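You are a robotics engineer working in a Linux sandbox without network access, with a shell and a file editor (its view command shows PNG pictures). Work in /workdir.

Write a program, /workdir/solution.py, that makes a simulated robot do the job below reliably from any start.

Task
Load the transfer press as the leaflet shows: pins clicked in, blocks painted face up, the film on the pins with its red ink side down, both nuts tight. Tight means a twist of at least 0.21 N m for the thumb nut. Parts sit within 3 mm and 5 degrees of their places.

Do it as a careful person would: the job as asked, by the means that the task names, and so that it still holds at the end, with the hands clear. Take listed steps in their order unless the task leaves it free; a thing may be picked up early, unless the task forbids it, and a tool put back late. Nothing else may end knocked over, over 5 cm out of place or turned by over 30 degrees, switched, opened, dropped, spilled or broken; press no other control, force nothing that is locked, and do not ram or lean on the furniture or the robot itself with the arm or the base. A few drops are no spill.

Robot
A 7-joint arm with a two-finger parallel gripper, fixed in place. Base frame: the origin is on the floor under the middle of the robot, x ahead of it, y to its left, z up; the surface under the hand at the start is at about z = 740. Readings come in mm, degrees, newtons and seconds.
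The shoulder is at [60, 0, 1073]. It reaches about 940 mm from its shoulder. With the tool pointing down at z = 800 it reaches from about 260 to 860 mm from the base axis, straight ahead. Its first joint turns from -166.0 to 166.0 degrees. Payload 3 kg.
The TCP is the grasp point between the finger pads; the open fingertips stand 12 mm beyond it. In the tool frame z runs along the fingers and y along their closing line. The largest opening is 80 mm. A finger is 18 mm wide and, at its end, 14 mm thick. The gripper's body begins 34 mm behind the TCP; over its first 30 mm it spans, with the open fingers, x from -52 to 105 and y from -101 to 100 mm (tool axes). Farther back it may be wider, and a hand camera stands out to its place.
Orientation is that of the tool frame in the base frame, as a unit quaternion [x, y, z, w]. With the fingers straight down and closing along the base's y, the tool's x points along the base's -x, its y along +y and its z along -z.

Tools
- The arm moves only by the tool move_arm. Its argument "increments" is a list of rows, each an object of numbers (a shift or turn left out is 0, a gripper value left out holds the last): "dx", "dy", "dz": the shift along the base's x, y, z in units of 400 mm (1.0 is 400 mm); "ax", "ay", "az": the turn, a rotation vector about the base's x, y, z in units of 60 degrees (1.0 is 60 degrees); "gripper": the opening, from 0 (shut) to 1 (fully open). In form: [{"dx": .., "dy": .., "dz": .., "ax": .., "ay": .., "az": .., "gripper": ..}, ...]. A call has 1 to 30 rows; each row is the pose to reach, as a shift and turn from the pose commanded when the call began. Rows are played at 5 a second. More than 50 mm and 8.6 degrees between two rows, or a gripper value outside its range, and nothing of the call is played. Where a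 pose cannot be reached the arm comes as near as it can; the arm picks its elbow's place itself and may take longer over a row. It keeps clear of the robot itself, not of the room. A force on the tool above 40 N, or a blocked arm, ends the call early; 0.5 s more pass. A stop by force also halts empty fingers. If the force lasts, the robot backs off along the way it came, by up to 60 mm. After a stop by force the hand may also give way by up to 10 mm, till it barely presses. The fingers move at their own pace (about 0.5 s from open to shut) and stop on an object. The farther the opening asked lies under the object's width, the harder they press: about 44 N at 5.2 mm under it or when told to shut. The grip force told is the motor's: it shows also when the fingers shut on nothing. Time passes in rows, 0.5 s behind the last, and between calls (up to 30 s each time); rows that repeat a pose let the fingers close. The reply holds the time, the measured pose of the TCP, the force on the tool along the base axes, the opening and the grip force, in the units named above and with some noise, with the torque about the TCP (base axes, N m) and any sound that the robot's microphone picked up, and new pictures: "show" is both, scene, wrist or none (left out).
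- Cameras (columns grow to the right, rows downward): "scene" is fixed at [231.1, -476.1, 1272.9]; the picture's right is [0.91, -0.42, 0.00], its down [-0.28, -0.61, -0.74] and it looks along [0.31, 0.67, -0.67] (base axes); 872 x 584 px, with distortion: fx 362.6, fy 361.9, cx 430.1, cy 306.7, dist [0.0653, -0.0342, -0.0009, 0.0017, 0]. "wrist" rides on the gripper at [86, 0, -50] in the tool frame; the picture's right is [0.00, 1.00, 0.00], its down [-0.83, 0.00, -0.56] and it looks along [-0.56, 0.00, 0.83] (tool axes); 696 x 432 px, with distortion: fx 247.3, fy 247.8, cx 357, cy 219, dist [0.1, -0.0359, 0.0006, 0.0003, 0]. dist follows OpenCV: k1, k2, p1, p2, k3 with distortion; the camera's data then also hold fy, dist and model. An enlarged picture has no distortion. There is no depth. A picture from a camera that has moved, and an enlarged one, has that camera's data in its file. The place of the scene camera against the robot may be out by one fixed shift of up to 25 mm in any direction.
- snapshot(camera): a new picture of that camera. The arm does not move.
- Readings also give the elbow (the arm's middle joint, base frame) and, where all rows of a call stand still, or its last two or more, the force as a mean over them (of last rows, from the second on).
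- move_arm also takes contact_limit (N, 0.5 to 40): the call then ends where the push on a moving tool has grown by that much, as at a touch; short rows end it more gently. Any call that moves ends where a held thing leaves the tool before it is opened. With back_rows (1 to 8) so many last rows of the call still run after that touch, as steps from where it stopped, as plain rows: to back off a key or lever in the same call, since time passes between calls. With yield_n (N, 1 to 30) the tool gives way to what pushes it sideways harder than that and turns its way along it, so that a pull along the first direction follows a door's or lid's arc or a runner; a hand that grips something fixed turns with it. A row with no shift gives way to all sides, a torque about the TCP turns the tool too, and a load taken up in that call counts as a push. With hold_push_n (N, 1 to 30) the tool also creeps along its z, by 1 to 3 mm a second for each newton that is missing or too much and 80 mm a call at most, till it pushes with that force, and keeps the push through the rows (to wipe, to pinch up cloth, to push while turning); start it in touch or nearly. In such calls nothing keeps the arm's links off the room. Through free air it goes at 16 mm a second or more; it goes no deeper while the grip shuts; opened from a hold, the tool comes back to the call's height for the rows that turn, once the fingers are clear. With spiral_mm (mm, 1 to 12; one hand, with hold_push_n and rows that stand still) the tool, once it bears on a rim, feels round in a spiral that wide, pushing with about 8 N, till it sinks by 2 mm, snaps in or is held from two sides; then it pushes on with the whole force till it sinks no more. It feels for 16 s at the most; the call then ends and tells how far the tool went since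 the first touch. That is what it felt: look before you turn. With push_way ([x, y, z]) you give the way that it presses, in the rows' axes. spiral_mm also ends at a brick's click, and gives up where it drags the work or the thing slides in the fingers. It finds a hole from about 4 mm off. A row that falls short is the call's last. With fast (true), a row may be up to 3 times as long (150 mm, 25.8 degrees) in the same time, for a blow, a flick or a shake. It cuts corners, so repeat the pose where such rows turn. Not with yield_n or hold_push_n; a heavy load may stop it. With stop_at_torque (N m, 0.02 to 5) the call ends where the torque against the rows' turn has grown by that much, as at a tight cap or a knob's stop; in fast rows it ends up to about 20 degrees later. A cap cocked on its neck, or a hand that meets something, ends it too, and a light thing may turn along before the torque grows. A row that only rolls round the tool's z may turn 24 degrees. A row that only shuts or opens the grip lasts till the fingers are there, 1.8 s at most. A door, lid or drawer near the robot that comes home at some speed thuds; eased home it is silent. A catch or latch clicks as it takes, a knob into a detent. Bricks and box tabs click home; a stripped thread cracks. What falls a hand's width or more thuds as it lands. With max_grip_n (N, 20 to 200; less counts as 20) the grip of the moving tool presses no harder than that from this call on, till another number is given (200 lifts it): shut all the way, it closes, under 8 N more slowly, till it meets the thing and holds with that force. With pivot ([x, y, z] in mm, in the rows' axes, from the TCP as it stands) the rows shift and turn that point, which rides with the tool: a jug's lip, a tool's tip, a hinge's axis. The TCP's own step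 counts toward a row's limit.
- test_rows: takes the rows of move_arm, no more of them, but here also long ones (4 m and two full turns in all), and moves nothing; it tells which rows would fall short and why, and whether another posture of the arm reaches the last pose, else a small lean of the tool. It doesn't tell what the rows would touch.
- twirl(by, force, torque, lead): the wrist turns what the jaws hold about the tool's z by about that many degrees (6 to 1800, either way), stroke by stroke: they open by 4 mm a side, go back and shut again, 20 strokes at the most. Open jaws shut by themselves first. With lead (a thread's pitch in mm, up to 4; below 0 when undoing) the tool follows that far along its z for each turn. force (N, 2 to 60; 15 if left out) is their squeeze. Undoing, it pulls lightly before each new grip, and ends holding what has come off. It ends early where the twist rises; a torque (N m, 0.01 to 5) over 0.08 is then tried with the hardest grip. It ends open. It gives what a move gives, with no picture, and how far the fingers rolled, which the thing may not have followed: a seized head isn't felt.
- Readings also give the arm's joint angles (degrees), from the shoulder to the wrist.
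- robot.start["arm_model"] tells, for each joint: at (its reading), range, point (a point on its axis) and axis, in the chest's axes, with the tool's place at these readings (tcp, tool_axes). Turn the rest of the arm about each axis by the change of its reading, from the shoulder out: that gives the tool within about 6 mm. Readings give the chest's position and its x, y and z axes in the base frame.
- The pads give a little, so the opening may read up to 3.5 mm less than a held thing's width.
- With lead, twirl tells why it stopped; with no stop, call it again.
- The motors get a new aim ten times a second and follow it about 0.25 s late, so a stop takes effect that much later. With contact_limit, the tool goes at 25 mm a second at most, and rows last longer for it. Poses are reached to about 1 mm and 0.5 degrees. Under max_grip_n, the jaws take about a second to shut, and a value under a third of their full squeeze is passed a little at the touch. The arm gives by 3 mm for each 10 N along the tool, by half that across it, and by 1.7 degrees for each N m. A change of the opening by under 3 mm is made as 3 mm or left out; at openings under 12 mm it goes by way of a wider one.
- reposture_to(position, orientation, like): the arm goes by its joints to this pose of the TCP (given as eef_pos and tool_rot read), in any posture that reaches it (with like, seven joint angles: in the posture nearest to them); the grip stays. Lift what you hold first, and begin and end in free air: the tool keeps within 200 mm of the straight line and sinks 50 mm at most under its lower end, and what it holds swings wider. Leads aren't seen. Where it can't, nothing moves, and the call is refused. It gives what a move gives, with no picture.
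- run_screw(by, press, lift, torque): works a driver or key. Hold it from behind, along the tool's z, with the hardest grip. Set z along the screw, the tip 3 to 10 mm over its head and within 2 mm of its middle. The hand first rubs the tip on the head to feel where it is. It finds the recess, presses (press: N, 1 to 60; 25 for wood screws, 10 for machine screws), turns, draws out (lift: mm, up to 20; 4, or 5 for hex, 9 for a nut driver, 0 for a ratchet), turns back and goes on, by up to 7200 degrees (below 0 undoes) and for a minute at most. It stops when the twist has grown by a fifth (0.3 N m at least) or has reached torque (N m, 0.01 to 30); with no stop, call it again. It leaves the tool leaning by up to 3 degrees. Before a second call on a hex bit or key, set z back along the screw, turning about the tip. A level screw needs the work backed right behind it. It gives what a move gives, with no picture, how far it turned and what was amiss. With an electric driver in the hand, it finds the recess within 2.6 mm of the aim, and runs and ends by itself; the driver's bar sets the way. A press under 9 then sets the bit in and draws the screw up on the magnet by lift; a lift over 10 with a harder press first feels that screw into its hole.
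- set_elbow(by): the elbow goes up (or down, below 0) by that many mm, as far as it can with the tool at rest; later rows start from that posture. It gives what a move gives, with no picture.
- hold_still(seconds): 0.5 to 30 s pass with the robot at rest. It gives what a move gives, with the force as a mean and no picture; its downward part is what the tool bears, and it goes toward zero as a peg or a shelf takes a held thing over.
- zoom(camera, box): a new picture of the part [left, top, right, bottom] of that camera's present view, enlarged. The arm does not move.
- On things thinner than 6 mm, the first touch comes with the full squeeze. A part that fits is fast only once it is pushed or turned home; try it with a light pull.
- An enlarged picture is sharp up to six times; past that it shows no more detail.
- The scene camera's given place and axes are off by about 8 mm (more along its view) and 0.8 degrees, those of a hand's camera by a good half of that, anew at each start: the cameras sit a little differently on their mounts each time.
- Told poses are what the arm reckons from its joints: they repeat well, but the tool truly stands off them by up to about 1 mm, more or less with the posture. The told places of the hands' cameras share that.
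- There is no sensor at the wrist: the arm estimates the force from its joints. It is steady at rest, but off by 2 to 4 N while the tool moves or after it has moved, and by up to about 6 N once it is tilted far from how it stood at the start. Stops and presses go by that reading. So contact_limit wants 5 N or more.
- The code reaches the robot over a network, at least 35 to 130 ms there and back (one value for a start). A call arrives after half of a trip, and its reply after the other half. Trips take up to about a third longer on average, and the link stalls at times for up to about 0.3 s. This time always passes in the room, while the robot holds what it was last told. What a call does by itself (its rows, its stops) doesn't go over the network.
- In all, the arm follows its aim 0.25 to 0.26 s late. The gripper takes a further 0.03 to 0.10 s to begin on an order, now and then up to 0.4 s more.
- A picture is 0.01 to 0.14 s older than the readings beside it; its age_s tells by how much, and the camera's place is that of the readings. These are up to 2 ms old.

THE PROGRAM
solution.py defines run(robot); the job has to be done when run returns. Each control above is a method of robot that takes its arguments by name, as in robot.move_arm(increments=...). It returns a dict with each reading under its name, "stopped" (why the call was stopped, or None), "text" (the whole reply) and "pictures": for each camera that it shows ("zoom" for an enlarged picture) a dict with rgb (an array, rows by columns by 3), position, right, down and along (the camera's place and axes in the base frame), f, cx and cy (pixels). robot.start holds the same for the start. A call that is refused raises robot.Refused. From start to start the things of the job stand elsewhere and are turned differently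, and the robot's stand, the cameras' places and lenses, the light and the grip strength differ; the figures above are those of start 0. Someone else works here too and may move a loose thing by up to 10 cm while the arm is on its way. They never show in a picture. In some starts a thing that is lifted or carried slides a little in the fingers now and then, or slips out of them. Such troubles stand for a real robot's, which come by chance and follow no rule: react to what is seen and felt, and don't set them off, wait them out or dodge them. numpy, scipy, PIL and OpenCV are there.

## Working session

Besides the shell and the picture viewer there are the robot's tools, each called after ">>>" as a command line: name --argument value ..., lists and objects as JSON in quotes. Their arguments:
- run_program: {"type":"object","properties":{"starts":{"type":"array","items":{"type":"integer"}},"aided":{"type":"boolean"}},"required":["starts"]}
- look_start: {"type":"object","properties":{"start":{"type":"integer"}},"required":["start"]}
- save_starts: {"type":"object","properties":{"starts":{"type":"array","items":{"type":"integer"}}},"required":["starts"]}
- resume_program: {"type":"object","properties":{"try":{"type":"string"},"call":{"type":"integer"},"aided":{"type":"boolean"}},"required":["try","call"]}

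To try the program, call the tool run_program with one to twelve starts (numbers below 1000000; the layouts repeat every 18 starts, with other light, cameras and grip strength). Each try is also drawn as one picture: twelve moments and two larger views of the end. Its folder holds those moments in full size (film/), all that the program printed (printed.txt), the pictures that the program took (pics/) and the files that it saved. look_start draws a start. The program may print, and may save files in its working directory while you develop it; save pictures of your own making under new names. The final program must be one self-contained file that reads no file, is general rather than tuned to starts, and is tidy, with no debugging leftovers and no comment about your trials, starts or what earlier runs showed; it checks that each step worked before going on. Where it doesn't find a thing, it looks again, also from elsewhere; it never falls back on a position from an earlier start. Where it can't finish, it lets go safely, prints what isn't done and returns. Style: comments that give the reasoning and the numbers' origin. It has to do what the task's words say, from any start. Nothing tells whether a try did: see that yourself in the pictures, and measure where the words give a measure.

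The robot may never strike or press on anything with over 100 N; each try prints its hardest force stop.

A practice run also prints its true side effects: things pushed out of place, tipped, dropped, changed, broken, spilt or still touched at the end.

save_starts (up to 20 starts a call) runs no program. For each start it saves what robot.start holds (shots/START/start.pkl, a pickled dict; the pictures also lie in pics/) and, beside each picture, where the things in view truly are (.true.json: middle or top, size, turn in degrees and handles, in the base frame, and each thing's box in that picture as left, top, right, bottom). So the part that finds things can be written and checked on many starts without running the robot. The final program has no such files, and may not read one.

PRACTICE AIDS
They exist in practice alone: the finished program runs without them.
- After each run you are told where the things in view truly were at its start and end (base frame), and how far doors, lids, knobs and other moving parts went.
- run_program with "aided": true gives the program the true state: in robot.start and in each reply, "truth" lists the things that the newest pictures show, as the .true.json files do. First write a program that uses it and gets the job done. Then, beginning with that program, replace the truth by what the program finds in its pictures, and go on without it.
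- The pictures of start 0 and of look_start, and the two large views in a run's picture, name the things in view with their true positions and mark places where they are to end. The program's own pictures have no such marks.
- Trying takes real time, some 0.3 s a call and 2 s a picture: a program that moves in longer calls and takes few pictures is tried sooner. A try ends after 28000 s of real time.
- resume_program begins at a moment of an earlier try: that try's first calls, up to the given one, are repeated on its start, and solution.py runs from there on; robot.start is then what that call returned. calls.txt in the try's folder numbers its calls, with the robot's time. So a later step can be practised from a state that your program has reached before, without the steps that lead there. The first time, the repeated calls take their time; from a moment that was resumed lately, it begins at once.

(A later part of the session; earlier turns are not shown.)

```bash
cd /workdir; wc -l src/*.py dev/*.py; cat src/10_geometry.py src/20_vision.py
```

```text
   215 src/10_geometry.py
   274 src/20_vision.py
    92 src/30_models.py
   183 src/40_arm.py
    67 src/50_bench.py
   197 src/55_parts.py
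   215 src/60_cell.py
   206 src/65_finder.py
    92 src/70_grips.py
   243 src/80_handling.py
   304 src/90_job.py
     9 dev/aided.py
    46 dev/base0.py
    17 dev/cache.py
    39 dev/d.py
    12 dev/data.py
     5 dev/dbg.py
    41 dev/exp.py
    25 dev/geofit.py
    12 dev/layouts.py
    17 dev/load.py
    13 dev/main_collect.py
     4 dev/main_exp.py
    11 dev/main_full.py
    18 dev/main_parts.py
    28 dev/main_r.py
    12 dev/mont.py
    38 dev/p.py
     1 dev/state.py
    19 dev/top.py
    43 dev/why.py
  2498 total
import collections
import contextlib
import itertools

import cv2
import numpy as np
from scipy.optimize import least_squares
from scipy.spatial.transform import Rotation

# ---------------------------------------------------------------------------------------------
# Poses are 4 x 4 matrices. Lengths are in mm and angles in degrees throughout.
# ---------------------------------------------------------------------------------------------

X, Y, Z = np.eye(3)


def pose(rot=np.eye(3), at=(0, 0, 0)):
    out = np.eye(4)
    out[:3, :3], out[:3, 3] = rot, at
    return out


def shift(x=0.0, y=0.0, z=0.0):
    return pose(at=(x, y, z))


def turn(axis, angle):
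    return pose(cv2.Rodrigues(np.radians(angle) * np.asarray(axis, float))[0])


def twist(v):
    """The pose of three shifts and a rotation vector."""
    return pose(cv2.Rodrigues(np.radians(np.asarray(v[3:], float)))[0], v[:3])


def untwist(t):
    return np.r_[t[:3, 3], Rotation.from_matrix(t[:3, :3]).as_rotvec(degrees=True)]


def inv(t):
    return pose(t[:3, :3].T, -t[:3, :3].T @ t[:3, 3])


def apply(t, points):
    return np.asarray(points, float) @ t[:3, :3].T + t[:3, 3]


def unit(v):
    v = np.asarray(v, float)
    return v / np.maximum(np.linalg.norm(v, axis=-1, keepdims=True), 1e-9)


def angle_between(a, b):
    return np.degrees(np.arccos(np.clip(unit(a) @ unit(b), -1, 1)))


def heading(v):
    return np.degrees(np.arctan2(v[1], v[0]))


def distance(a, b):
    return np.linalg.norm(a[:3, 3] - b[:3, 3])


def about(point, motion):
    """The turn `motion`, made about `point` instead of the origin."""
    return shift(*point) @ motion @ shift(*-np.asarray(point, float))


def swing(a, b):
    """The smallest turn that takes direction a to direction b."""
    axis = np.cross(a, b)
    if np.linalg.norm(axis) < 1e-6:
        axis = np.cross(a, (0.6, 0.8, 0.01))
    return turn(unit(axis), angle_between(a, b))


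def between(a, b, part):
    """The pose `part` of the way from a to b: a straight line and a turn about one axis."""
    spin = Rotation.from_matrix(b[:3, :3] @ a[:3, :3].T).as_rotvec(degrees=True)
    return pose(twist(np.r_[0, 0, 0, spin * part])[:3, :3] @ a[:3, :3],
                a[:3, 3] + part * (b[:3, 3] - a[:3, 3]))


def steps_between(a, b, mm, degrees):
    gap = untwist(inv(a) @ b)
    return max(1, int(np.ceil(max(np.linalg.norm(gap[:3]) / mm, np.linalg.norm(gap[3:]) / degrees))))


def cut(way, mm, degrees):
    """The poses after the first along a way, in steps of at most that size."""
    return [between(a, b, (i + 1) / n) for a, b in zip(way, way[1:])
            for n in [steps_between(a, b, mm, degrees)] for i in range(n)]


class Solids:
    """Boxes and cylinders (round about their own z), each a pose and three half sizes."""

    def __init__(self, items=()):
        items = list(items)
        self.poses = np.array([i[0] for i in items], float).reshape(-1, 4, 4)
        self.halves = np.array([i[1] for i in items], float).reshape(-1, 3)
        self.round = np.array([i[2] for i in items], bool)

    def __iter__(self):
        return zip(self.poses, self.halves, self.round)

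    def __add__(self, other):
        return Solids([*self, *other])

    def moved(self, t):
        return Solids(zip(t @ self.poses, self.halves, self.round))

    def extent(self, axes):
        """How far each solid reaches from its middle along the given axes (solid, axis, 3)."""
        local = np.abs(axes @ self.poses[:, :3, :3]) * self.halves[:, None]
        across = np.where(self.round[:, None], np.hypot(local[..., 0], local[..., 1]),
                          local[..., 0] + local[..., 1])
        return across + local[..., 2]

    def gaps(self, other):
        """Clearance from each of these solids to the nearest of `other`, by separating axes.

        It is never more than the true distance, and below zero where two solids overlap."""
        mine, theirs = len(self.round), len(other.round)
        a = np.broadcast_to(self.poses[:, None, :3, :3].swapaxes(2, 3), (mine, theirs, 3, 3))
        b = np.broadcast_to(other.poses[None, :, :3, :3].swapaxes(2, 3), (mine, theirs, 3, 3))
        offset = other.poses[None, :, :3, 3] - self.poses[:, None, :3, 3]
        crossed = np.cross(a[:, :, :, None], b[:, :, None]).reshape(mine, theirs, 9, 3)
        radial = [offset - (offset * m[:, :, 2]).sum(-1, keepdims=True) * m[:, :, 2] for m in (a, b)]
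        axes = unit(np.concatenate([a, b, crossed, np.stack(radial, 2)], 2))
        gap = np.abs((axes * offset[:, :, None]).sum(-1))
        gap -= self.extent(axes.reshape(mine, -1, 3)).reshape(gap.shape)
        gap -= other.extent(axes.swapaxes(0, 1).reshape(theirs, -1, 3)).reshape(theirs, mine, -1).swapaxes(0, 1)
        gap[np.linalg.norm(axes, axis=-1) < 0.5] = -1e3
        return gap.max(2).min(1)

    def hide(self, points, eye, shrink=0.15):
        """Which points are hidden from the eye. Solids shrink a little to spare their own edges."""
        hidden = np.zeros(len(points), bool)
        for t, half, is_round in self:
            start = apply(inv(t), points)
            ray = apply(inv(t), eye) - start
            ray[np.abs(ray) < 1e-9] = 1e-9
            half = half - shrink
            first, second = (-half - start) / ray, (half - start) / ray
            enter = np.maximum(np.minimum(first, second).max(1), 0)
            leave = np.minimum(np.maximum(first, second).min(1), 1)
            if is_round:
                speed = (ray[:, :2] ** 2).sum(1)
                nearest = -(start[:, :2] * ray[:, :2]).sum(1) / speed
                inside = nearest ** 2 - ((start[:, :2] ** 2).sum(1) - half[0] ** 2) / speed
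                chord = np.sqrt(np.maximum(inside, 0))
                enter, leave = np.maximum(enter, nearest - chord), np.minimum(leave, nearest + chord)
            hidden |= leave > enter
        return hidden


def box(x, y, z):
    """A box from its three ranges."""
    ranges = np.sort(np.array([x, y, z], float), axis=1)
    return shift(*ranges.mean(1)), (ranges[:, 1] - ranges[:, 0]) / 2, False


def rod(radius, z, x=0.0, y=0.0):
    return shift(x, y, np.mean(z)), np.array([radius, radius, abs(z[1] - z[0]) / 2]), True


def line(a, b, spacing):
    """Samples along an edge, as rows of a point and the edge's direction there."""
    a, b = np.array(a, float), np.array(b, float)
    count = max(2, int(np.linalg.norm(b - a) / spacing))
    parts = (np.arange(count)[:, None] + 0.5) / count
    return np.c_[a + parts * (b - a), np.tile(unit(b - a), (count, 1))]


def rectangle(x, y, z, spacing):
    corners = [(x[0], y[0], z), (x[1], y[0], z), (x[1], y[1], z), (x[0], y[1], z)]
    return np.vstack([line(corners[i - 1], corners[i], spacing) for i in range(4)])


def cage(x, y, z, spacing):
    """The twelve edges of a box."""
    posts = [line((i, j, z[0]), (i, j, z[1]), spacing) for i in x for j in y]
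    return np.vstack([rectangle(x, y, z[0], spacing), rectangle(x, y, z[1], spacing), *posts])


def ring(radius, z, count, x=0.0, y=0.0):
    a = np.linspace(0, 2 * np.pi, count, endpoint=False)
    c, s = np.cos(a), np.sin(a)
    return np.c_[x + radius * c, y + radius * s, z + 0 * a, -s, c, 0 * a]


class Shape:
    """A rigid thing: its solids, its sharp edges, and the rods whose flanks show as outlines."""

    def __init__(self, solids, edges=(), flanks=(), spacing=1.0):
        self.solids = Solids(solids)
        self.edges = np.vstack(edges) if len(edges) else np.zeros((0, 6))
        self.flanks, self.spacing = flanks, spacing
        self.radius = np.linalg.norm(self.edges[:, :3], axis=1).max(initial=0)

    def outline(self, at, eye, blockers=Solids()):
        """The edge samples that the eye sees of this thing at pose `at`, in the thing's frame."""
        local_eye = apply(inv(at), eye)
        rows = [self.edges]
        for t, half, _ in self.flanks:
            towards = local_eye - t[:3, 3]
            spread = np.degrees(np.arccos(min(1.0, half[0] / max(np.hypot(*towards[:2]), 1e-6))))
            for side in (-1, 1):
                foot = t[:3, 3] + half[0] * turn(Z, heading(towards) + side * spread)[:3, 0]
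                rows.append(line(foot - half[2] * Z, foot + half[2] * Z, self.spacing))
        rows = np.vstack(rows)
        rows = rows[~self.solids.hide(rows[:, :3], local_eye)]
        return rows[~blockers.hide(apply(at, rows[:, :3]), eye)]


# ---------------------------------------------------------------------------------------------
# Seeing. Things are found by matching the edges of their models, which no light changes;
# colour only says where to look and which thing it is.
# ---------------------------------------------------------------------------------------------

def sample(image, uv):
    flat = np.asarray(uv, np.float32).reshape(-1, uv.shape[-2] if uv.ndim > 2 else 1, 2)
    out = cv2.remap(image, flat, None, cv2.INTER_LINEAR, borderMode=cv2.BORDER_REPLICATE)
    return out.reshape(uv.shape[:-1] + image.shape[2:])


class View:
    """A picture with its camera. `correction` takes the told camera pose to the true one."""

    def __init__(self, picture, correction=np.eye(4), blockers=Solids()):
        axes = np.c_[picture["right"], picture["down"], picture["along"]]
        self.told = pose(Rotation.from_matrix(axes).as_matrix(), picture["position"])
        self.camera = self.told @ correction
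        self.focal = np.array([picture["f"], picture.get("fy", picture["f"])])
        self.centre = np.array([picture["cx"], picture["cy"]]) - 0.5
        self.dist = np.asarray(picture.get("dist", np.zeros(5)), float)
        self.image = cv2.GaussianBlur(np.asarray(picture["rgb"], np.float32), (0, 0), 0.8)
        self.size = np.array(self.image.shape[1::-1])
        self.blockers = blockers
        self.tool = self.subject = None      # the hand's pose, and the patch that it was looking at
        self.before = None                   # an earlier view from the same place

    @property
    def eye(self):
        return self.camera[:3, 3]

    def pixels(self, local):
        """Pixels of points in the camera's frame; far outside the picture if they are behind it."""
        x, y = np.moveaxis(local[..., :2] / np.maximum(local[..., 2:], 1e-3), -1, 0)
        k1, k2, p1, p2, _ = self.dist
        # The lens polynomial folds back beyond the picture's corners, so it is held there.
        r2 = np.minimum(x * x + y * y, 2.6)
        gain = 1 + k1 * r2 + k2 * r2 * r2
        bent = np.stack([x * gain + 2 * p1 * x * y + p2 * (r2 + 2 * x * x),
                         y * gain + 2 * p2 * x * y + p1 * (r2 + 2 * y * y)], -1)
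        return np.clip(bent * self.focal + self.centre, -1e4, 1e4)

    def project(self, points):
        return self.pixels(apply(inv(self.camera), points))

    def inside(self, uv, margin=2):
        return ((uv >= margin) & (uv <= self.size - 1 - margin)).all(-1)

    def frame_round(self, points):
        """The box of pixels that takes in the points; enlarged pictures are sharp up to six times."""
        uv = np.clip(self.project(points), 0, self.size)
        half = np.maximum((uv.max(0) - uv.min(0)) / 2, self.size / 12)
        middle = np.clip((uv.max(0) + uv.min(0)) / 2, half, self.size - half)
        return [int(v) for v in (*middle - half, *middle + half)]

    def sees(self, points):
        return self.inside(self.project(points)) & ~self.blockers.hide(points, self.eye)

    def colours(self, points):
        points = np.asarray(points, float)
        return sample(self.image, self.project(points[self.sees(points)])[:, None])[:, 0]

    def scale(self, point):
        """Pixels per mm at a point."""
        return self.focal[0] / max(apply(inv(self.camera), point)[2], 1.0)

    def plan(self, frame, half, mm):
        """The picture laid onto the x-y plane of `frame`, +-half wide; where it is valid; its points."""
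        xs, ys = (np.arange(-int(h / mm), int(h / mm) + 1) * mm for h in half)
        grid = apply(frame, np.stack([*np.meshgrid(xs, ys), np.zeros((len(ys), len(xs)))], -1))
        uv = self.project(grid)
        coarser = self.scale(frame[:3, 3]) * mm
        image = cv2.GaussianBlur(self.image, (0, 0), min(coarser, 8) / 2.5) if coarser > 1.5 else self.image
        return sample(image, uv), self.inside(uv), grid

    def at_height(self, points, z):
        """Where the lines of sight through the points are at height z."""
        rays = points - self.eye
        return self.eye + rays * (z - self.eye[2]) / rays[..., 2:]

    def bare(self, grid, floor, known):
        """Where a plan shows nothing but that floor and what may lie on it, as far as is known."""
        coarse = self.at_height(grid[::3, ::3], floor + 1)
        points = coarse.reshape(-1, 3)
        bare = known.hide(points - 2 * Z, points) & ~(known + self.blockers).hide(points, self.eye)
        bare = cv2.resize(bare.reshape(coarse.shape[:2]).astype(np.float32), grid.shape[1::-1])
        return cv2.erode(bare, np.ones((3, 3), np.uint8)) > 0.99

    def edges(self, frame, half, mm, floor, known):
        """A plan's edge maps, where they are valid, and its points. With `known`, only the bare
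        floor is valid; with an earlier view, only the edges that are new count."""
        image, valid, grid = self.plan(frame, half, mm)
        if known:
            valid &= self.bare(grid, floor, known)
        if not self.before:
            return edge_maps(image, valid), valid, grid
        earlier, covered, _ = self.before.plan(frame, half, mm)
        valid &= covered
        return [np.maximum(new - cv2.dilate(old, np.ones((3, 3), np.uint8)), 0)
                for new, old in zip(edge_maps(image, valid), edge_maps(earlier, valid))], valid, grid


# A step in colour of a twentieth of the brightness per pixel counts as half an edge.
HALF_EDGE = 0.05
DIRECTIONS = 12


def edge_maps(image, valid):
    """For each direction, how clearly an edge with that normal passes by each pixel (0 to 1)."""
    dx, dy = (cv2.Sobel(image, cv2.CV_32F, *order, scale=1 / 8) for order in ((1, 0), (0, 1)))
    xx, xy, yy = (dx * dx).mean(2), (dx * dy).mean(2), (dy * dy).mean(2)
    level = cv2.GaussianBlur(image.mean(2), (0, 0), 2) + 25
    valid = cv2.erode(valid.astype(np.uint8), np.ones((3, 3), np.uint8))
    maps = []
    for a in np.arange(DIRECTIONS) * np.pi / DIRECTIONS:
        across = np.cos(a) ** 2 * xx + np.sin(2 * a) * xy + np.sin(a) ** 2 * yy
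        along = np.maximum(xx + yy - across, 0)
        step = np.maximum(np.sqrt(np.maximum(across, 0)) - 1.5 * np.sqrt(along), 0) / level
        maps.append(cv2.GaussianBlur((valid * step / (step + HALF_EDGE)).astype(np.float32), (0, 0), 0.7))
    return maps


def match(view, shape, guesses, span, mm, known):
    """Slide each guess level by +-span steps of mm. For each guess and step, returns the sum of the
    edges under its outline, and how many of the outline's samples are in sight."""
    outlines = []
    for guess in guesses:
        rows = shape.outline(guess, view.eye)
        rows = rows[::1 + len(rows) // 110]
        outlines.append(apply(guess, [rows[:, :3], rows[:, :3] + 0.2 * rows[:, 3:]]))
    middle = np.r_[guesses[0][:2, 3], np.median(np.concatenate([o[0, :, 2] for o in outlines]))]
    outlines = [(view.at_height(o, middle[2]) - middle)[..., :2] / mm for o in outlines]
    margin = int(min(max(np.abs(o).max(initial=0) for o in outlines), 400)) + 2
    maps, valid, _ = view.edges(shift(*middle), ((span + margin) * mm + 1e-6,) * 2, mm,
                                lowest(shape.solids.moved(guesses[0])), known)
    size = 2 * span + 1
    edges, sighted = np.zeros((2, len(guesses), size, size), np.float32)
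    for i, (points, ahead) in enumerate(outlines):
        normals = np.arctan2(*(ahead - points).T[::-1]) + np.pi / 2
        bins = np.round(normals / np.pi * DIRECTIONS).astype(int) % DIRECTIONS
        for j, ((u, v), k) in enumerate(zip(np.round(points).astype(int).clip(-margin, margin) + margin, bins)):
            edges[i] += maps[k][v:v + size, u:u + size]
            if j % 7 == 0:
                sighted[i] += valid[v:v + size, u:u + size]
        sighted[i] *= len(points) / max(1, np.ceil(len(points) / 7))
    return edges, sighted


def search(views, shape, guesses, reach, mm, keep=3, apart=0, known=None):
    """The (merit, pose) pairs that match edges best when the guesses slide level by +-reach.

    They are different guesses, or with `apart` places at least that far from one another."""
    span, gap = int(reach / mm), int(apart / mm)
    edges, sighted = sum(np.array(match(view, shape, guesses, span, mm, known)) for view in views)
    # A glimpse of a few samples proves little, hence the extra count below the line.
    merits = edges / (sighted + 25)
    found = []
    for _ in range(keep):
        i, v, u = np.unravel_index(merits.argmax(), merits.shape)
        found.append((merits[i, v, u], shift((u - span) * mm, (v - span) * mm) @ guesses[i]))
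        merits[np.s_[:, max(0, v - gap):v + gap, max(0, u - gap):u + gap] if apart else i] = 0
    return found


def seek_edges(view, points, tangents, reach):
    """Look across each model edge, +-reach pixels, for the picture's edge.

    Returns the pixel found, the edge's normal there, and how clear the edge is (0 to 1)."""
    uv = view.project(points)
    along = unit(view.project(points + 0.2 * tangents) - uv)
    normal = along[:, ::-1] * (1, -1)
    offsets = np.arange(-np.ceil(reach) - 2, np.ceil(reach) + 2.1, 0.5)
    strips = [sample(view.image, (uv + side * along)[:, None] + offsets[:, None] * normal[:, None])
              for side in (-2, 0, 2)]
    profile = sum(strips) / 3
    level = cv2.blur(profile.mean(2), (9, 1))[:, 2:-2] + 25
    step = np.sqrt(((profile[:, 4:] - profile[:, :-4]) ** 2).mean(2)) / 2
    sideways = np.sqrt(((strips[2] - strips[0])[:, 2:-2] ** 2).mean(2)) / 4
    offsets = offsets[2:-2]
    clear = np.maximum(step - sideways, 0) / level
    clear = clear / (clear + HALF_EDGE / 2)
    peak = (step[:, 1:-1] >= step[:, :-2]) & (step[:, 1:-1] > step[:, 2:])
    merit = clear[:, 1:-1] * peak * np.exp(-(offsets[1:-1] / reach) ** 2)
    rows, k = np.arange(len(uv)), merit.argmax(1) + 1
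    before, top, after = step[rows, k - 1], step[rows, k], step[rows, k + 1]
    offset = offsets[k] + 0.25 * np.clip((after - before) / np.maximum(2 * top - before - after, 1e-6), -1, 1)
    return uv + offset[:, None] * normal, normal, clear[rows, k] * (merit.max(1) > 0)


def visible_edges(view, shape, at, blockers):
    rows = shape.outline(at, view.eye, blockers + view.blockers)
    return rows[view.inside(view.project(apply(at, rows[:, :3])), 4)]


def adjust(views, shape, model, freedom, reach, blockers=Solids(), rounds=7):
    """Find the parameters that lay a shape's edges onto those in the pictures.

    model(x) gives the thing's pose and each view's camera pose. `freedom` is how far each
    parameter may be expected to stray from zero; `reach` is the first search width in mm.
    Returns the parameters and their standard errors."""
    freedom = np.asarray(freedom, float)
    free = np.flatnonzero(freedom)
    x, error = np.zeros(len(freedom)), freedom.copy()
    for k in range(rounds):
        at, cameras = model(x)
        matches = []
        for i, (view, camera) in enumerate(zip(views, cameras)):
            view.camera = camera
            rows = visible_edges(view, shape, at, blockers)
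            if len(rows):
                width = np.clip(reach * view.scale(at[:3, 3]) * 0.6 ** k, 1.5, 40)
                found = seek_edges(view, apply(at, rows[:, :3]), rows[:, 3:] @ at[:3, :3].T, width)
                matches.append((i, rows[:, :3], *found, np.full(len(rows), width)))
        if not matches:
            break

        def misses(values):
            at, cameras = model(values)
            return np.concatenate([((views[i].pixels(apply(inv(cameras[i]) @ at, points)) - uv) * normal).sum(1)
                                   for i, points, uv, normal, _, _ in matches])

        clear, width = (np.concatenate([m[j] for m in matches]) for j in (4, 5))
        miss = misses(x)
        slopes = np.stack([(misses(x + 0.01 * np.eye(len(x))[j]) - miss) / 0.01 for j in free], 1)
        move = np.zeros(len(free))
        for tighten in (0.7, 0.5, 0.35):
            # Neighbouring samples share their errors, so each is trusted to two pixels only.
            weight = clear ** 2 / (1 + ((miss + slopes @ move) / (tighten * width)) ** 2) ** 2 / 4
            normal_matrix = slopes.T @ (slopes * weight[:, None]) + np.diag(freedom[free] ** -2)
            move = -np.linalg.solve(normal_matrix, slopes.T @ (weight * miss) + x[free] / freedom[free] ** 2)
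        x[free] += move
        error[free] = np.sqrt(np.diag(np.linalg.inv(normal_matrix)))
    for view, camera in zip(views, model(x)[1]):
        view.camera = camera
    return x, error


def support(views, shape, at, blockers=Solids()):
    """The share of a thing's visible edges that the pictures bear out, within 1.5 pixels or 0.4 mm."""
    marks = []
    for view in views:
        rows = visible_edges(view, shape, at, blockers)
        if len(rows):
            points = apply(at, rows[:, :3])
            slack = max(1.5, 0.4 * view.scale(at[:3, 3]))
            uv, _, clear = seek_edges(view, points, rows[:, 3:] @ at[:3, :3].T, 1.3 * slack)
            miss = np.linalg.norm(uv - view.project(points), axis=1)
            marks.append(np.clip(2 * clear - 0.3, 0, 1) * np.exp(-(miss / slack) ** 4))
    marks = np.concatenate(marks) if marks else np.zeros(0)
    # A handful of samples proves nothing, hence the extra count below the line.
    return marks.sum() / (len(marks) + 5)


def fit(views, shape, guess, freedom, reach=2.0, blockers=Solids(), axes=None):
    """Refine a pose; returns it with its support. `freedom` is given in `axes` (default: level)."""
    frame = pose(np.eye(3) if axes is None else axes[:3, :3], guess[:3, 3])
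    cameras = [view.camera for view in views]

    def model(x):
        return frame @ twist(x) @ inv(frame) @ guess, cameras

    at = model(adjust(views, shape, model, freedom, reach, blockers)[0])[0]
    return at, support(views, shape, at, blockers)


def best_fit(views, shape, guesses, *settings, enough=0.85):
    """The best fit from several guesses; the likeliest come first, and a good fit ends the search."""
    best = (guesses[0], 0.0)
    for guess in guesses:
        if best[1] < enough:
            best = max(best, fit(views, shape, guess, *settings), key=lambda f: f[1])
    return best
```

```bash
cd /workdir; cat src/30_models.py src/40_arm.py
```

```text
# ---------------------------------------------------------------------------------------------
# The things of the job, as measured in enlarged pictures. The press frame has its origin on the
# bench under the middle of the press, x along it to the right, y towards the leaflet, z up.
# ---------------------------------------------------------------------------------------------

BENCH_Z = 740.0
BED = 40.0                                   # top of the press
POCKET_X = {"white block": -66.0, "yellow block": 0.0, "blue block": 66.0}     # the order in the leaflet's step 3
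POCKET_Y = -11.0
PIN_HOLES = [(-50.0, 44.0), (50.0, 44.0)]
STUDS = [(-119.0, -11.0), (119.0, -11.0)]
STUD_TOP = 98.5


def make_press():
    solids = [box((-135, 135), (-59, 59), (0, BED))]
    edges = [rectangle((-135, 135), (-59, 59), BED, 5)]
    for x in POCKET_X.values():
        outer_x, outer_y = (x - 26.2, x + 26.2), (POCKET_Y - 38.7, POCKET_Y + 38.7)
        # The rim's outer top edge, and the foot of the chamfer inside it.
        edges += [rectangle(outer_x, outer_y, 46.2, 4),
                  rectangle((x - 23.3, x + 23.3), (POCKET_Y - 35.9, POCKET_Y + 35.9), 44.3, 4)]
        for s in (-1, 1):
            solids += [box((x + s * 24.5, x + s * 26.2), outer_y, (BED, 46.2)),
                       box(outer_x, (POCKET_Y + s * 37, POCKET_Y + s * 38.7), (BED, 46.2))]
    edges += [ring(4.3, BED, 20, *hole) for hole in PIN_HOLES]
    edges += [ring(2.95, STUD_TOP, 16, *stud) for stud in STUDS]
    solids += [rod(3.95, (BED, STUD_TOP - 1.5), *stud) for stud in STUDS]
    return Shape(solids, edges, [rod(3.9, (46, STUD_TOP - 3), *stud) for stud in STUDS], 2.5)


PRESS = make_press()

# The leaflet leans back at 58 degrees right behind the press; the wall is behind that.
ROOM = Solids([(shift(0, 72, 4) @ turn(X, 58) @ shift(0, 155, -20), (212, 157, 20), False),
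               box((-210, 210), (72, 266), (0, 5)),
               box((-400, 1500), (-215, 254), (-40, 0)),
               box((-1500, 1500), (265, 400), (-700, 1500))])

# A pin's z runs from the thick peg to the thin one; its origin is the middle of the body.
PIN = Shape([rod(7, (-9, 9)), rod(4, (-18.7, -9)), rod(3, (9, 17.7)), rod(2.75, (-20, -9)), rod(1.8, (9, 19))],
            [ring(7, -9, 32), ring(7, 9, 32), ring(2.75, -20, 14), ring(1.8, 19, 10)],
            [rod(7, (-9, 9)), rod(4, (-18, -9)), rod(3, (9, 17))], 0.8)
# The others have their origin in the middle of their height. The nut's boss is towards -z.
COLLAR = Shape([rod(12, (-5, 5))], [ring(r, z, n) for z in (-4.8, 4.8) for r, n in ((11.9, 48), (4.5, 24))],
               [rod(12, (-4, 4))])
NUT = Shape([rod(15.6, (-3.2, 8)), rod(9, (-8, -3.2))],
            [ring(15.6, 8, 56), ring(15.6, -3.2, 56), ring(9, -8, 28), ring(4.25, 8, 24), ring(4.25, -8, 24)],
            [rod(16, (-2, 6))])
BLOCK = Shape([box((-22.4, 22.4), (-34.9, 34.9), (-9, 9))], [cage((-22.4, 22.4), (-34.9, 34.9), (-8.5, 9), 2.5)])
PLATEN = Shape([box((-134, 134), (-41, 41), (-21, -3.5)), box((-34.5, 34.5), (-10, 10), (-3.5, 21))],
               [rectangle((-134, 134), (-40.8, 40.8), -3.5, 5), cage((-34.5, 34.5), (-10, 10), (-3.5, 19), 3),
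                ring(4.7, -3.5, 24, -119), ring(4.7, -3.5, 24, 119)])
BOARD = Shape([box((-80, 80), (-60, 60), (-8, 8))], [rectangle((-80, 80), (-60, 60), 8, 4)])
HOLDER = Shape([box((-106, 106), (-35, 35), (-16, -6)), box((-106, 106), (-7, 7), (-6, 16))],
               [rectangle((-106, 106), (-35, 35), -6, 4), rectangle((-106, 106), (-7, 7), 16, 4)])
# The film lies in its x-y plane with the holes towards +y and the red side towards -z.
FILM_HOLE_Y = 60.0
FILM = Shape([box((-100, 100), (-73, 73), (-1, 1))],
             [edges for z in (-1, 1) for edges in (
                 rectangle((-100.2, 100.2), (-73, 73), z, 6), rectangle((-98, 98), (-70.6, -35), z, 3),
                 rectangle((-92, 92), (-32.7, 43), z, 6))])


# ---------------------------------------------------------------------------------------------
# The hand, in the tool frame (outlined from the fixed camera), and its camera.
# ---------------------------------------------------------------------------------------------

MOUNT = pose(np.array([[0, -0.8267, -0.5626], [1, 0, 0], [0, -0.5626, 0.8267]]), (86.2, 0, -50.7))
MOUNT[:3, :3] = Rotation.from_matrix(MOUNT[:3, :3]).as_matrix()
DOWN = pose(np.diag([-1.0, 1, -1]))          # fingers down, the camera on the side of -x
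TIP = 12.8                                   # how far the fingertips stand beyond the TCP
PALM = Solids([box((-22, 22), (-103, 103), (-60, -34)), box((-30, 30), (-104, 104), (-132, -60)),
               box((-52, -30), (-18, 18), (-87, -47)),
               (MOUNT @ shift(0, 0, -13), (15, 13, 13), False), box((30, 85), (-6, 6), (-103, -68)),
               rod(46, (-215, -112)), box((-42, 42), (-92, 0), (-160, -118))])


def fingers(opening):
    """Each finger is a pad 14 mm thick and a shank that stands out to 26 mm."""
    inner = opening / 2
    return Solids(part for s in (-1, 1) for part in (
        box((-9, 9), (s * inner, s * (inner + 14)), (-10, TIP)),
        box((-10, 10), (s * (inner + 4), s * (inner + 20)), (-20, -10)),
        box((-11, 11), (s * (inner + 8), s * (inner + 27)), (-37, -20))))


def jaws(opening):
    """The room that the pads sweep as they shut."""
    return Solids([box((-9, 9), (-opening / 2, opening / 2), (-10, TIP))])


# ---------------------------------------------------------------------------------------------
# The arm.
# ---------------------------------------------------------------------------------------------

class Trouble(Exception):
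    """A step did not go as it should; it may be tried again."""


class Kinematics:
    """The arm's joints, for telling beforehand what it reaches and where its wrist will be."""

    # The robot's own column and the plate that it stands on (base frame).
    BODY = Solids([rod(95, (BENCH_Z, 1130), 60), box((-190, 180), (-130, 225), (690, BENCH_Z))])

    def __init__(self, start):
        model = start["arm_model"]
        chest = np.array(start["chest position"])
        self.at, self.range = np.array(model["at"]), np.array(model["range"])
        self.points, self.axes = np.array(model["point"]) + chest, unit(model["axis"])
        self.tool = pose(np.array(model["tool_axes"]).T, model["tcp"] + chest)

    def forward(self, joints):
        """The tool's pose, and a point on each joint's axis with that axis."""
        t, points, axes = np.eye(4), np.empty((7, 3)), np.empty((7, 3))
        for i, change in enumerate(np.radians(joints - self.at)):
            points[i], axes[i] = t[:3, :3] @ self.points[i] + t[:3, 3], t[:3, :3] @ self.axes[i]
            rot = cv2.Rodrigues(change * self.axes[i])[0]
            t = t @ pose(rot, self.points[i] - rot @ self.points[i])
        return t @ self.tool, points, axes

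    def solve(self, target, joints):
        """Damped least squares from the given joints, 6 degrees inside the limits; or None."""
        low, high = self.range[:, 0] + 6, self.range[:, 1] - 6
        joints = np.clip(joints, low, high)
        for k in range(40):
            tool, points, axes = self.forward(joints)
            # 300 mm weigh as much as one radian.
            miss = np.r_[(target[:3, 3] - tool[:3, 3]) / 300,
                         Rotation.from_matrix(target[:3, :3] @ tool[:3, :3].T).as_rotvec()]
            if np.abs(miss).max() < 2e-3 and k > 2:
                return joints
            slopes = np.vstack([np.cross(axes, tool[:3, 3] - points).T / 300, axes.T])
            miss *= min(1, 0.5 / np.linalg.norm(miss))
            # The spare freedom keeps the elbow up and the joints off their limits.
            wish = np.clip(low + 20 - joints, 0, None) - np.clip(joints - high + 20, 0, None)
            wish[2] -= 0.5 * joints[2]
            wish = np.radians(wish) * 0.3 * (k < 20)
            for _ in range(2):
                move = wish + slopes.T @ np.linalg.solve(slopes @ slopes.T + 1e-3 * np.eye(6), miss - slopes @ wish)
                stuck = ((joints <= low) & (move < 0)) | ((joints >= high) & (move > 0))
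                if not stuck.any():
                    break
                slopes, wish = slopes * ~stuck, wish * ~stuck
            joints = np.clip(joints + np.degrees(move), low, high)
        return None

    def may_reach(self, target):
        """A quick test: the last joint's housing, 210 mm behind the TCP, is within 800 mm."""
        return np.linalg.norm(target[:3, 3] - 210 * target[:3, 2] - self.points[0]) < 800

    def swivel(self, target):
        return heading(target[:3, 3] - 210 * target[:3, 2] - self.points[0])

    def roll(self, target):
        """About where the last joint stands at a pose; it grows as the hand turns clockwise."""
        roll = self.swivel(target) - heading((swing(target[:3, 2], -Z) @ target)[:3, 0]) + 180
        middle = self.range[6].mean()
        return (roll - middle + 180) % 360 - 180 + middle

    def natural(self, target):
        """Joints for a pose in the plain elbow-up posture; or None."""
        if not self.may_reach(target):
            return None
        return self.solve(target, np.array([self.swivel(target), 15, 0, 110, 0, 55, self.roll(target)]))

    def links(self, joints):
        """The wrist's housing and the forearm."""
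        _, points, axes = self.forward(joints)
        forearm = unit(points[3] - points[4])
        return Solids([(shift(*points[4]) @ swing(Z, axes[5]), (55, 55, 85), True),
                       (shift(*points[4] + 190 * forearm) @ swing(Z, forearm), (75, 75, 150), True)])

    def ease(self, joints):
        """Degrees from the nearest joint limit."""
        return min((joints - self.range[:, 0]).min(), (self.range[:, 1] - joints).min())


class Arm:
    """Moves and pictures. Rows are laid out from the measured pose, so errors never add up."""

    def __init__(self, robot):
        self.robot = robot
        self.kinematics = Kinematics(robot.start)
        self.correction = np.eye(4)
        self.note(robot.start)

    def note(self, reply):
        self.tool = pose(Rotation.from_quat(reply["tool_rot"]).as_matrix(), reply["eef_pos"])
        self.joints = np.array(reply["joint angles"])
        self.width, self.force = reply["width"], np.array(reply["force"])
        return reply

    def rows(self, poses, opening=None):
        rows = []
        for t in poses:
            spin = Rotation.from_matrix(t[:3, :3] @ self.tool[:3, :3].T).as_rotvec(degrees=True)
            values = np.r_[(t[:3, 3] - self.tool[:3, 3]) / 400, spin / 60]
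            rows.append(dict(zip(("dx", "dy", "dz", "ax", "ay", "az"), values.tolist())))
            if opening is not None:
                rows[-1]["gripper"] = float(np.clip(opening / 80, 0, 1))
        return rows

    def follow(self, waypoints, mm=40, degrees=7.5, opening=None, **options):
        """Go through the waypoints in rows of at most that size. Returns the last reply."""
        poses = cut([self.tool, *waypoints], mm, degrees)
        while poses:
            # A call holds 30 rows, and its turn has to stay under half a circle.
            count = min(30, int(170 / degrees))
            poses[:1] = cut([self.tool, poses[0]], 48, 8.3)
            part, poses = poses[:count], poses[count:]
            reply = self.note(self.robot.move_arm(increments=self.rows(part, opening), **options))
            if reply["stopped"]:
                break
        return reply

    def go(self, waypoints, **options):
        """A move through free air: any stop, or falling short, is trouble."""
        reply = self.follow(waypoints, **options)
        # Rows count from the commanded pose, which after a push lies deeper than the hand was.
        if not reply["stopped"] and 3 < distance(self.tool, waypoints[-1]) < 20:
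            reply = self.follow(waypoints[-1:], mm=10)
        miss = untwist(inv(self.tool) @ waypoints[-1])
        if reply["stopped"] or np.linalg.norm(miss[:3]) > 5 or np.linalg.norm(miss[3:]) > 3:
            raise Trouble(f"a move ended early ({reply['stopped'] or 'out of reach'})")

    def push(self, force, rows=6, **options):
        """Bear straight down with that force for so many rows."""
        return self.note(self.robot.move_arm(increments=self.rows([self.tool] * rows), hold_push_n=force,
                                             push_way=[0, 0, -1], **options))

    def relieve(self):
        """Stop bearing down, or the hand would jump ahead when the fingers open."""
        for _ in range(3):
            if self.force[2] < 3.5:
                break
            # The arm gives by about 0.4 mm for each newton.
            self.follow([shift(z=0.35 * self.force[2]) @ self.tool] * 2, mm=5)

    def settle(self, target):
        """Come to a pose more exactly than the 1 mm and 0.5 degrees of a single move."""
        for _ in range(4):
            miss = untwist(inv(self.tool) @ target)
            if np.linalg.norm(miss[:3]) < 0.3 and np.linalg.norm(miss[3:]) < 0.15:
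                break
            self.go([target, target], mm=15, degrees=4)

    def spin(self, by, point):
        """Turn the hand clockwise, as seen from above, about the plumb line through a point."""
        count = int(np.ceil(abs(by) / 8))
        rows = [dict(az=-by * (i + 1) / count / 60) for i in range(count)]
        return self.note(self.robot.move_arm(increments=rows, pivot=[*(point - self.tool[:3, 3])[:2].tolist(), 0]))

    def grip(self, opening, **options):
        return self.note(self.robot.move_arm(increments=self.rows([self.tool] * 2, opening), **options))

    def view(self, picture):
        tool = View(picture).told @ inv(MOUNT)
        view = View(picture, self.correction, (fingers(self.width + 1) + fingers(self.width - 1)).moved(tool))
        view.tool = tool
        return view

    def snapshot(self):
        return self.view(self.robot.snapshot(camera="wrist")["pictures"]["wrist"])

    def zoom(self, points):
        """An enlarged picture that takes in the given points, as far as the camera sees them."""
        # A picture is older than the readings, so the arm has to have come to rest.
        self.note(self.robot.hold_still(seconds=0.5))
        lens = View(self.robot.start["pictures"]["wrist"])
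        lens.camera = self.tool @ MOUNT @ self.correction
        return self.view(self.robot.zoom(camera="wrist", box=lens.frame_round(points))["pictures"]["zoom"])
```

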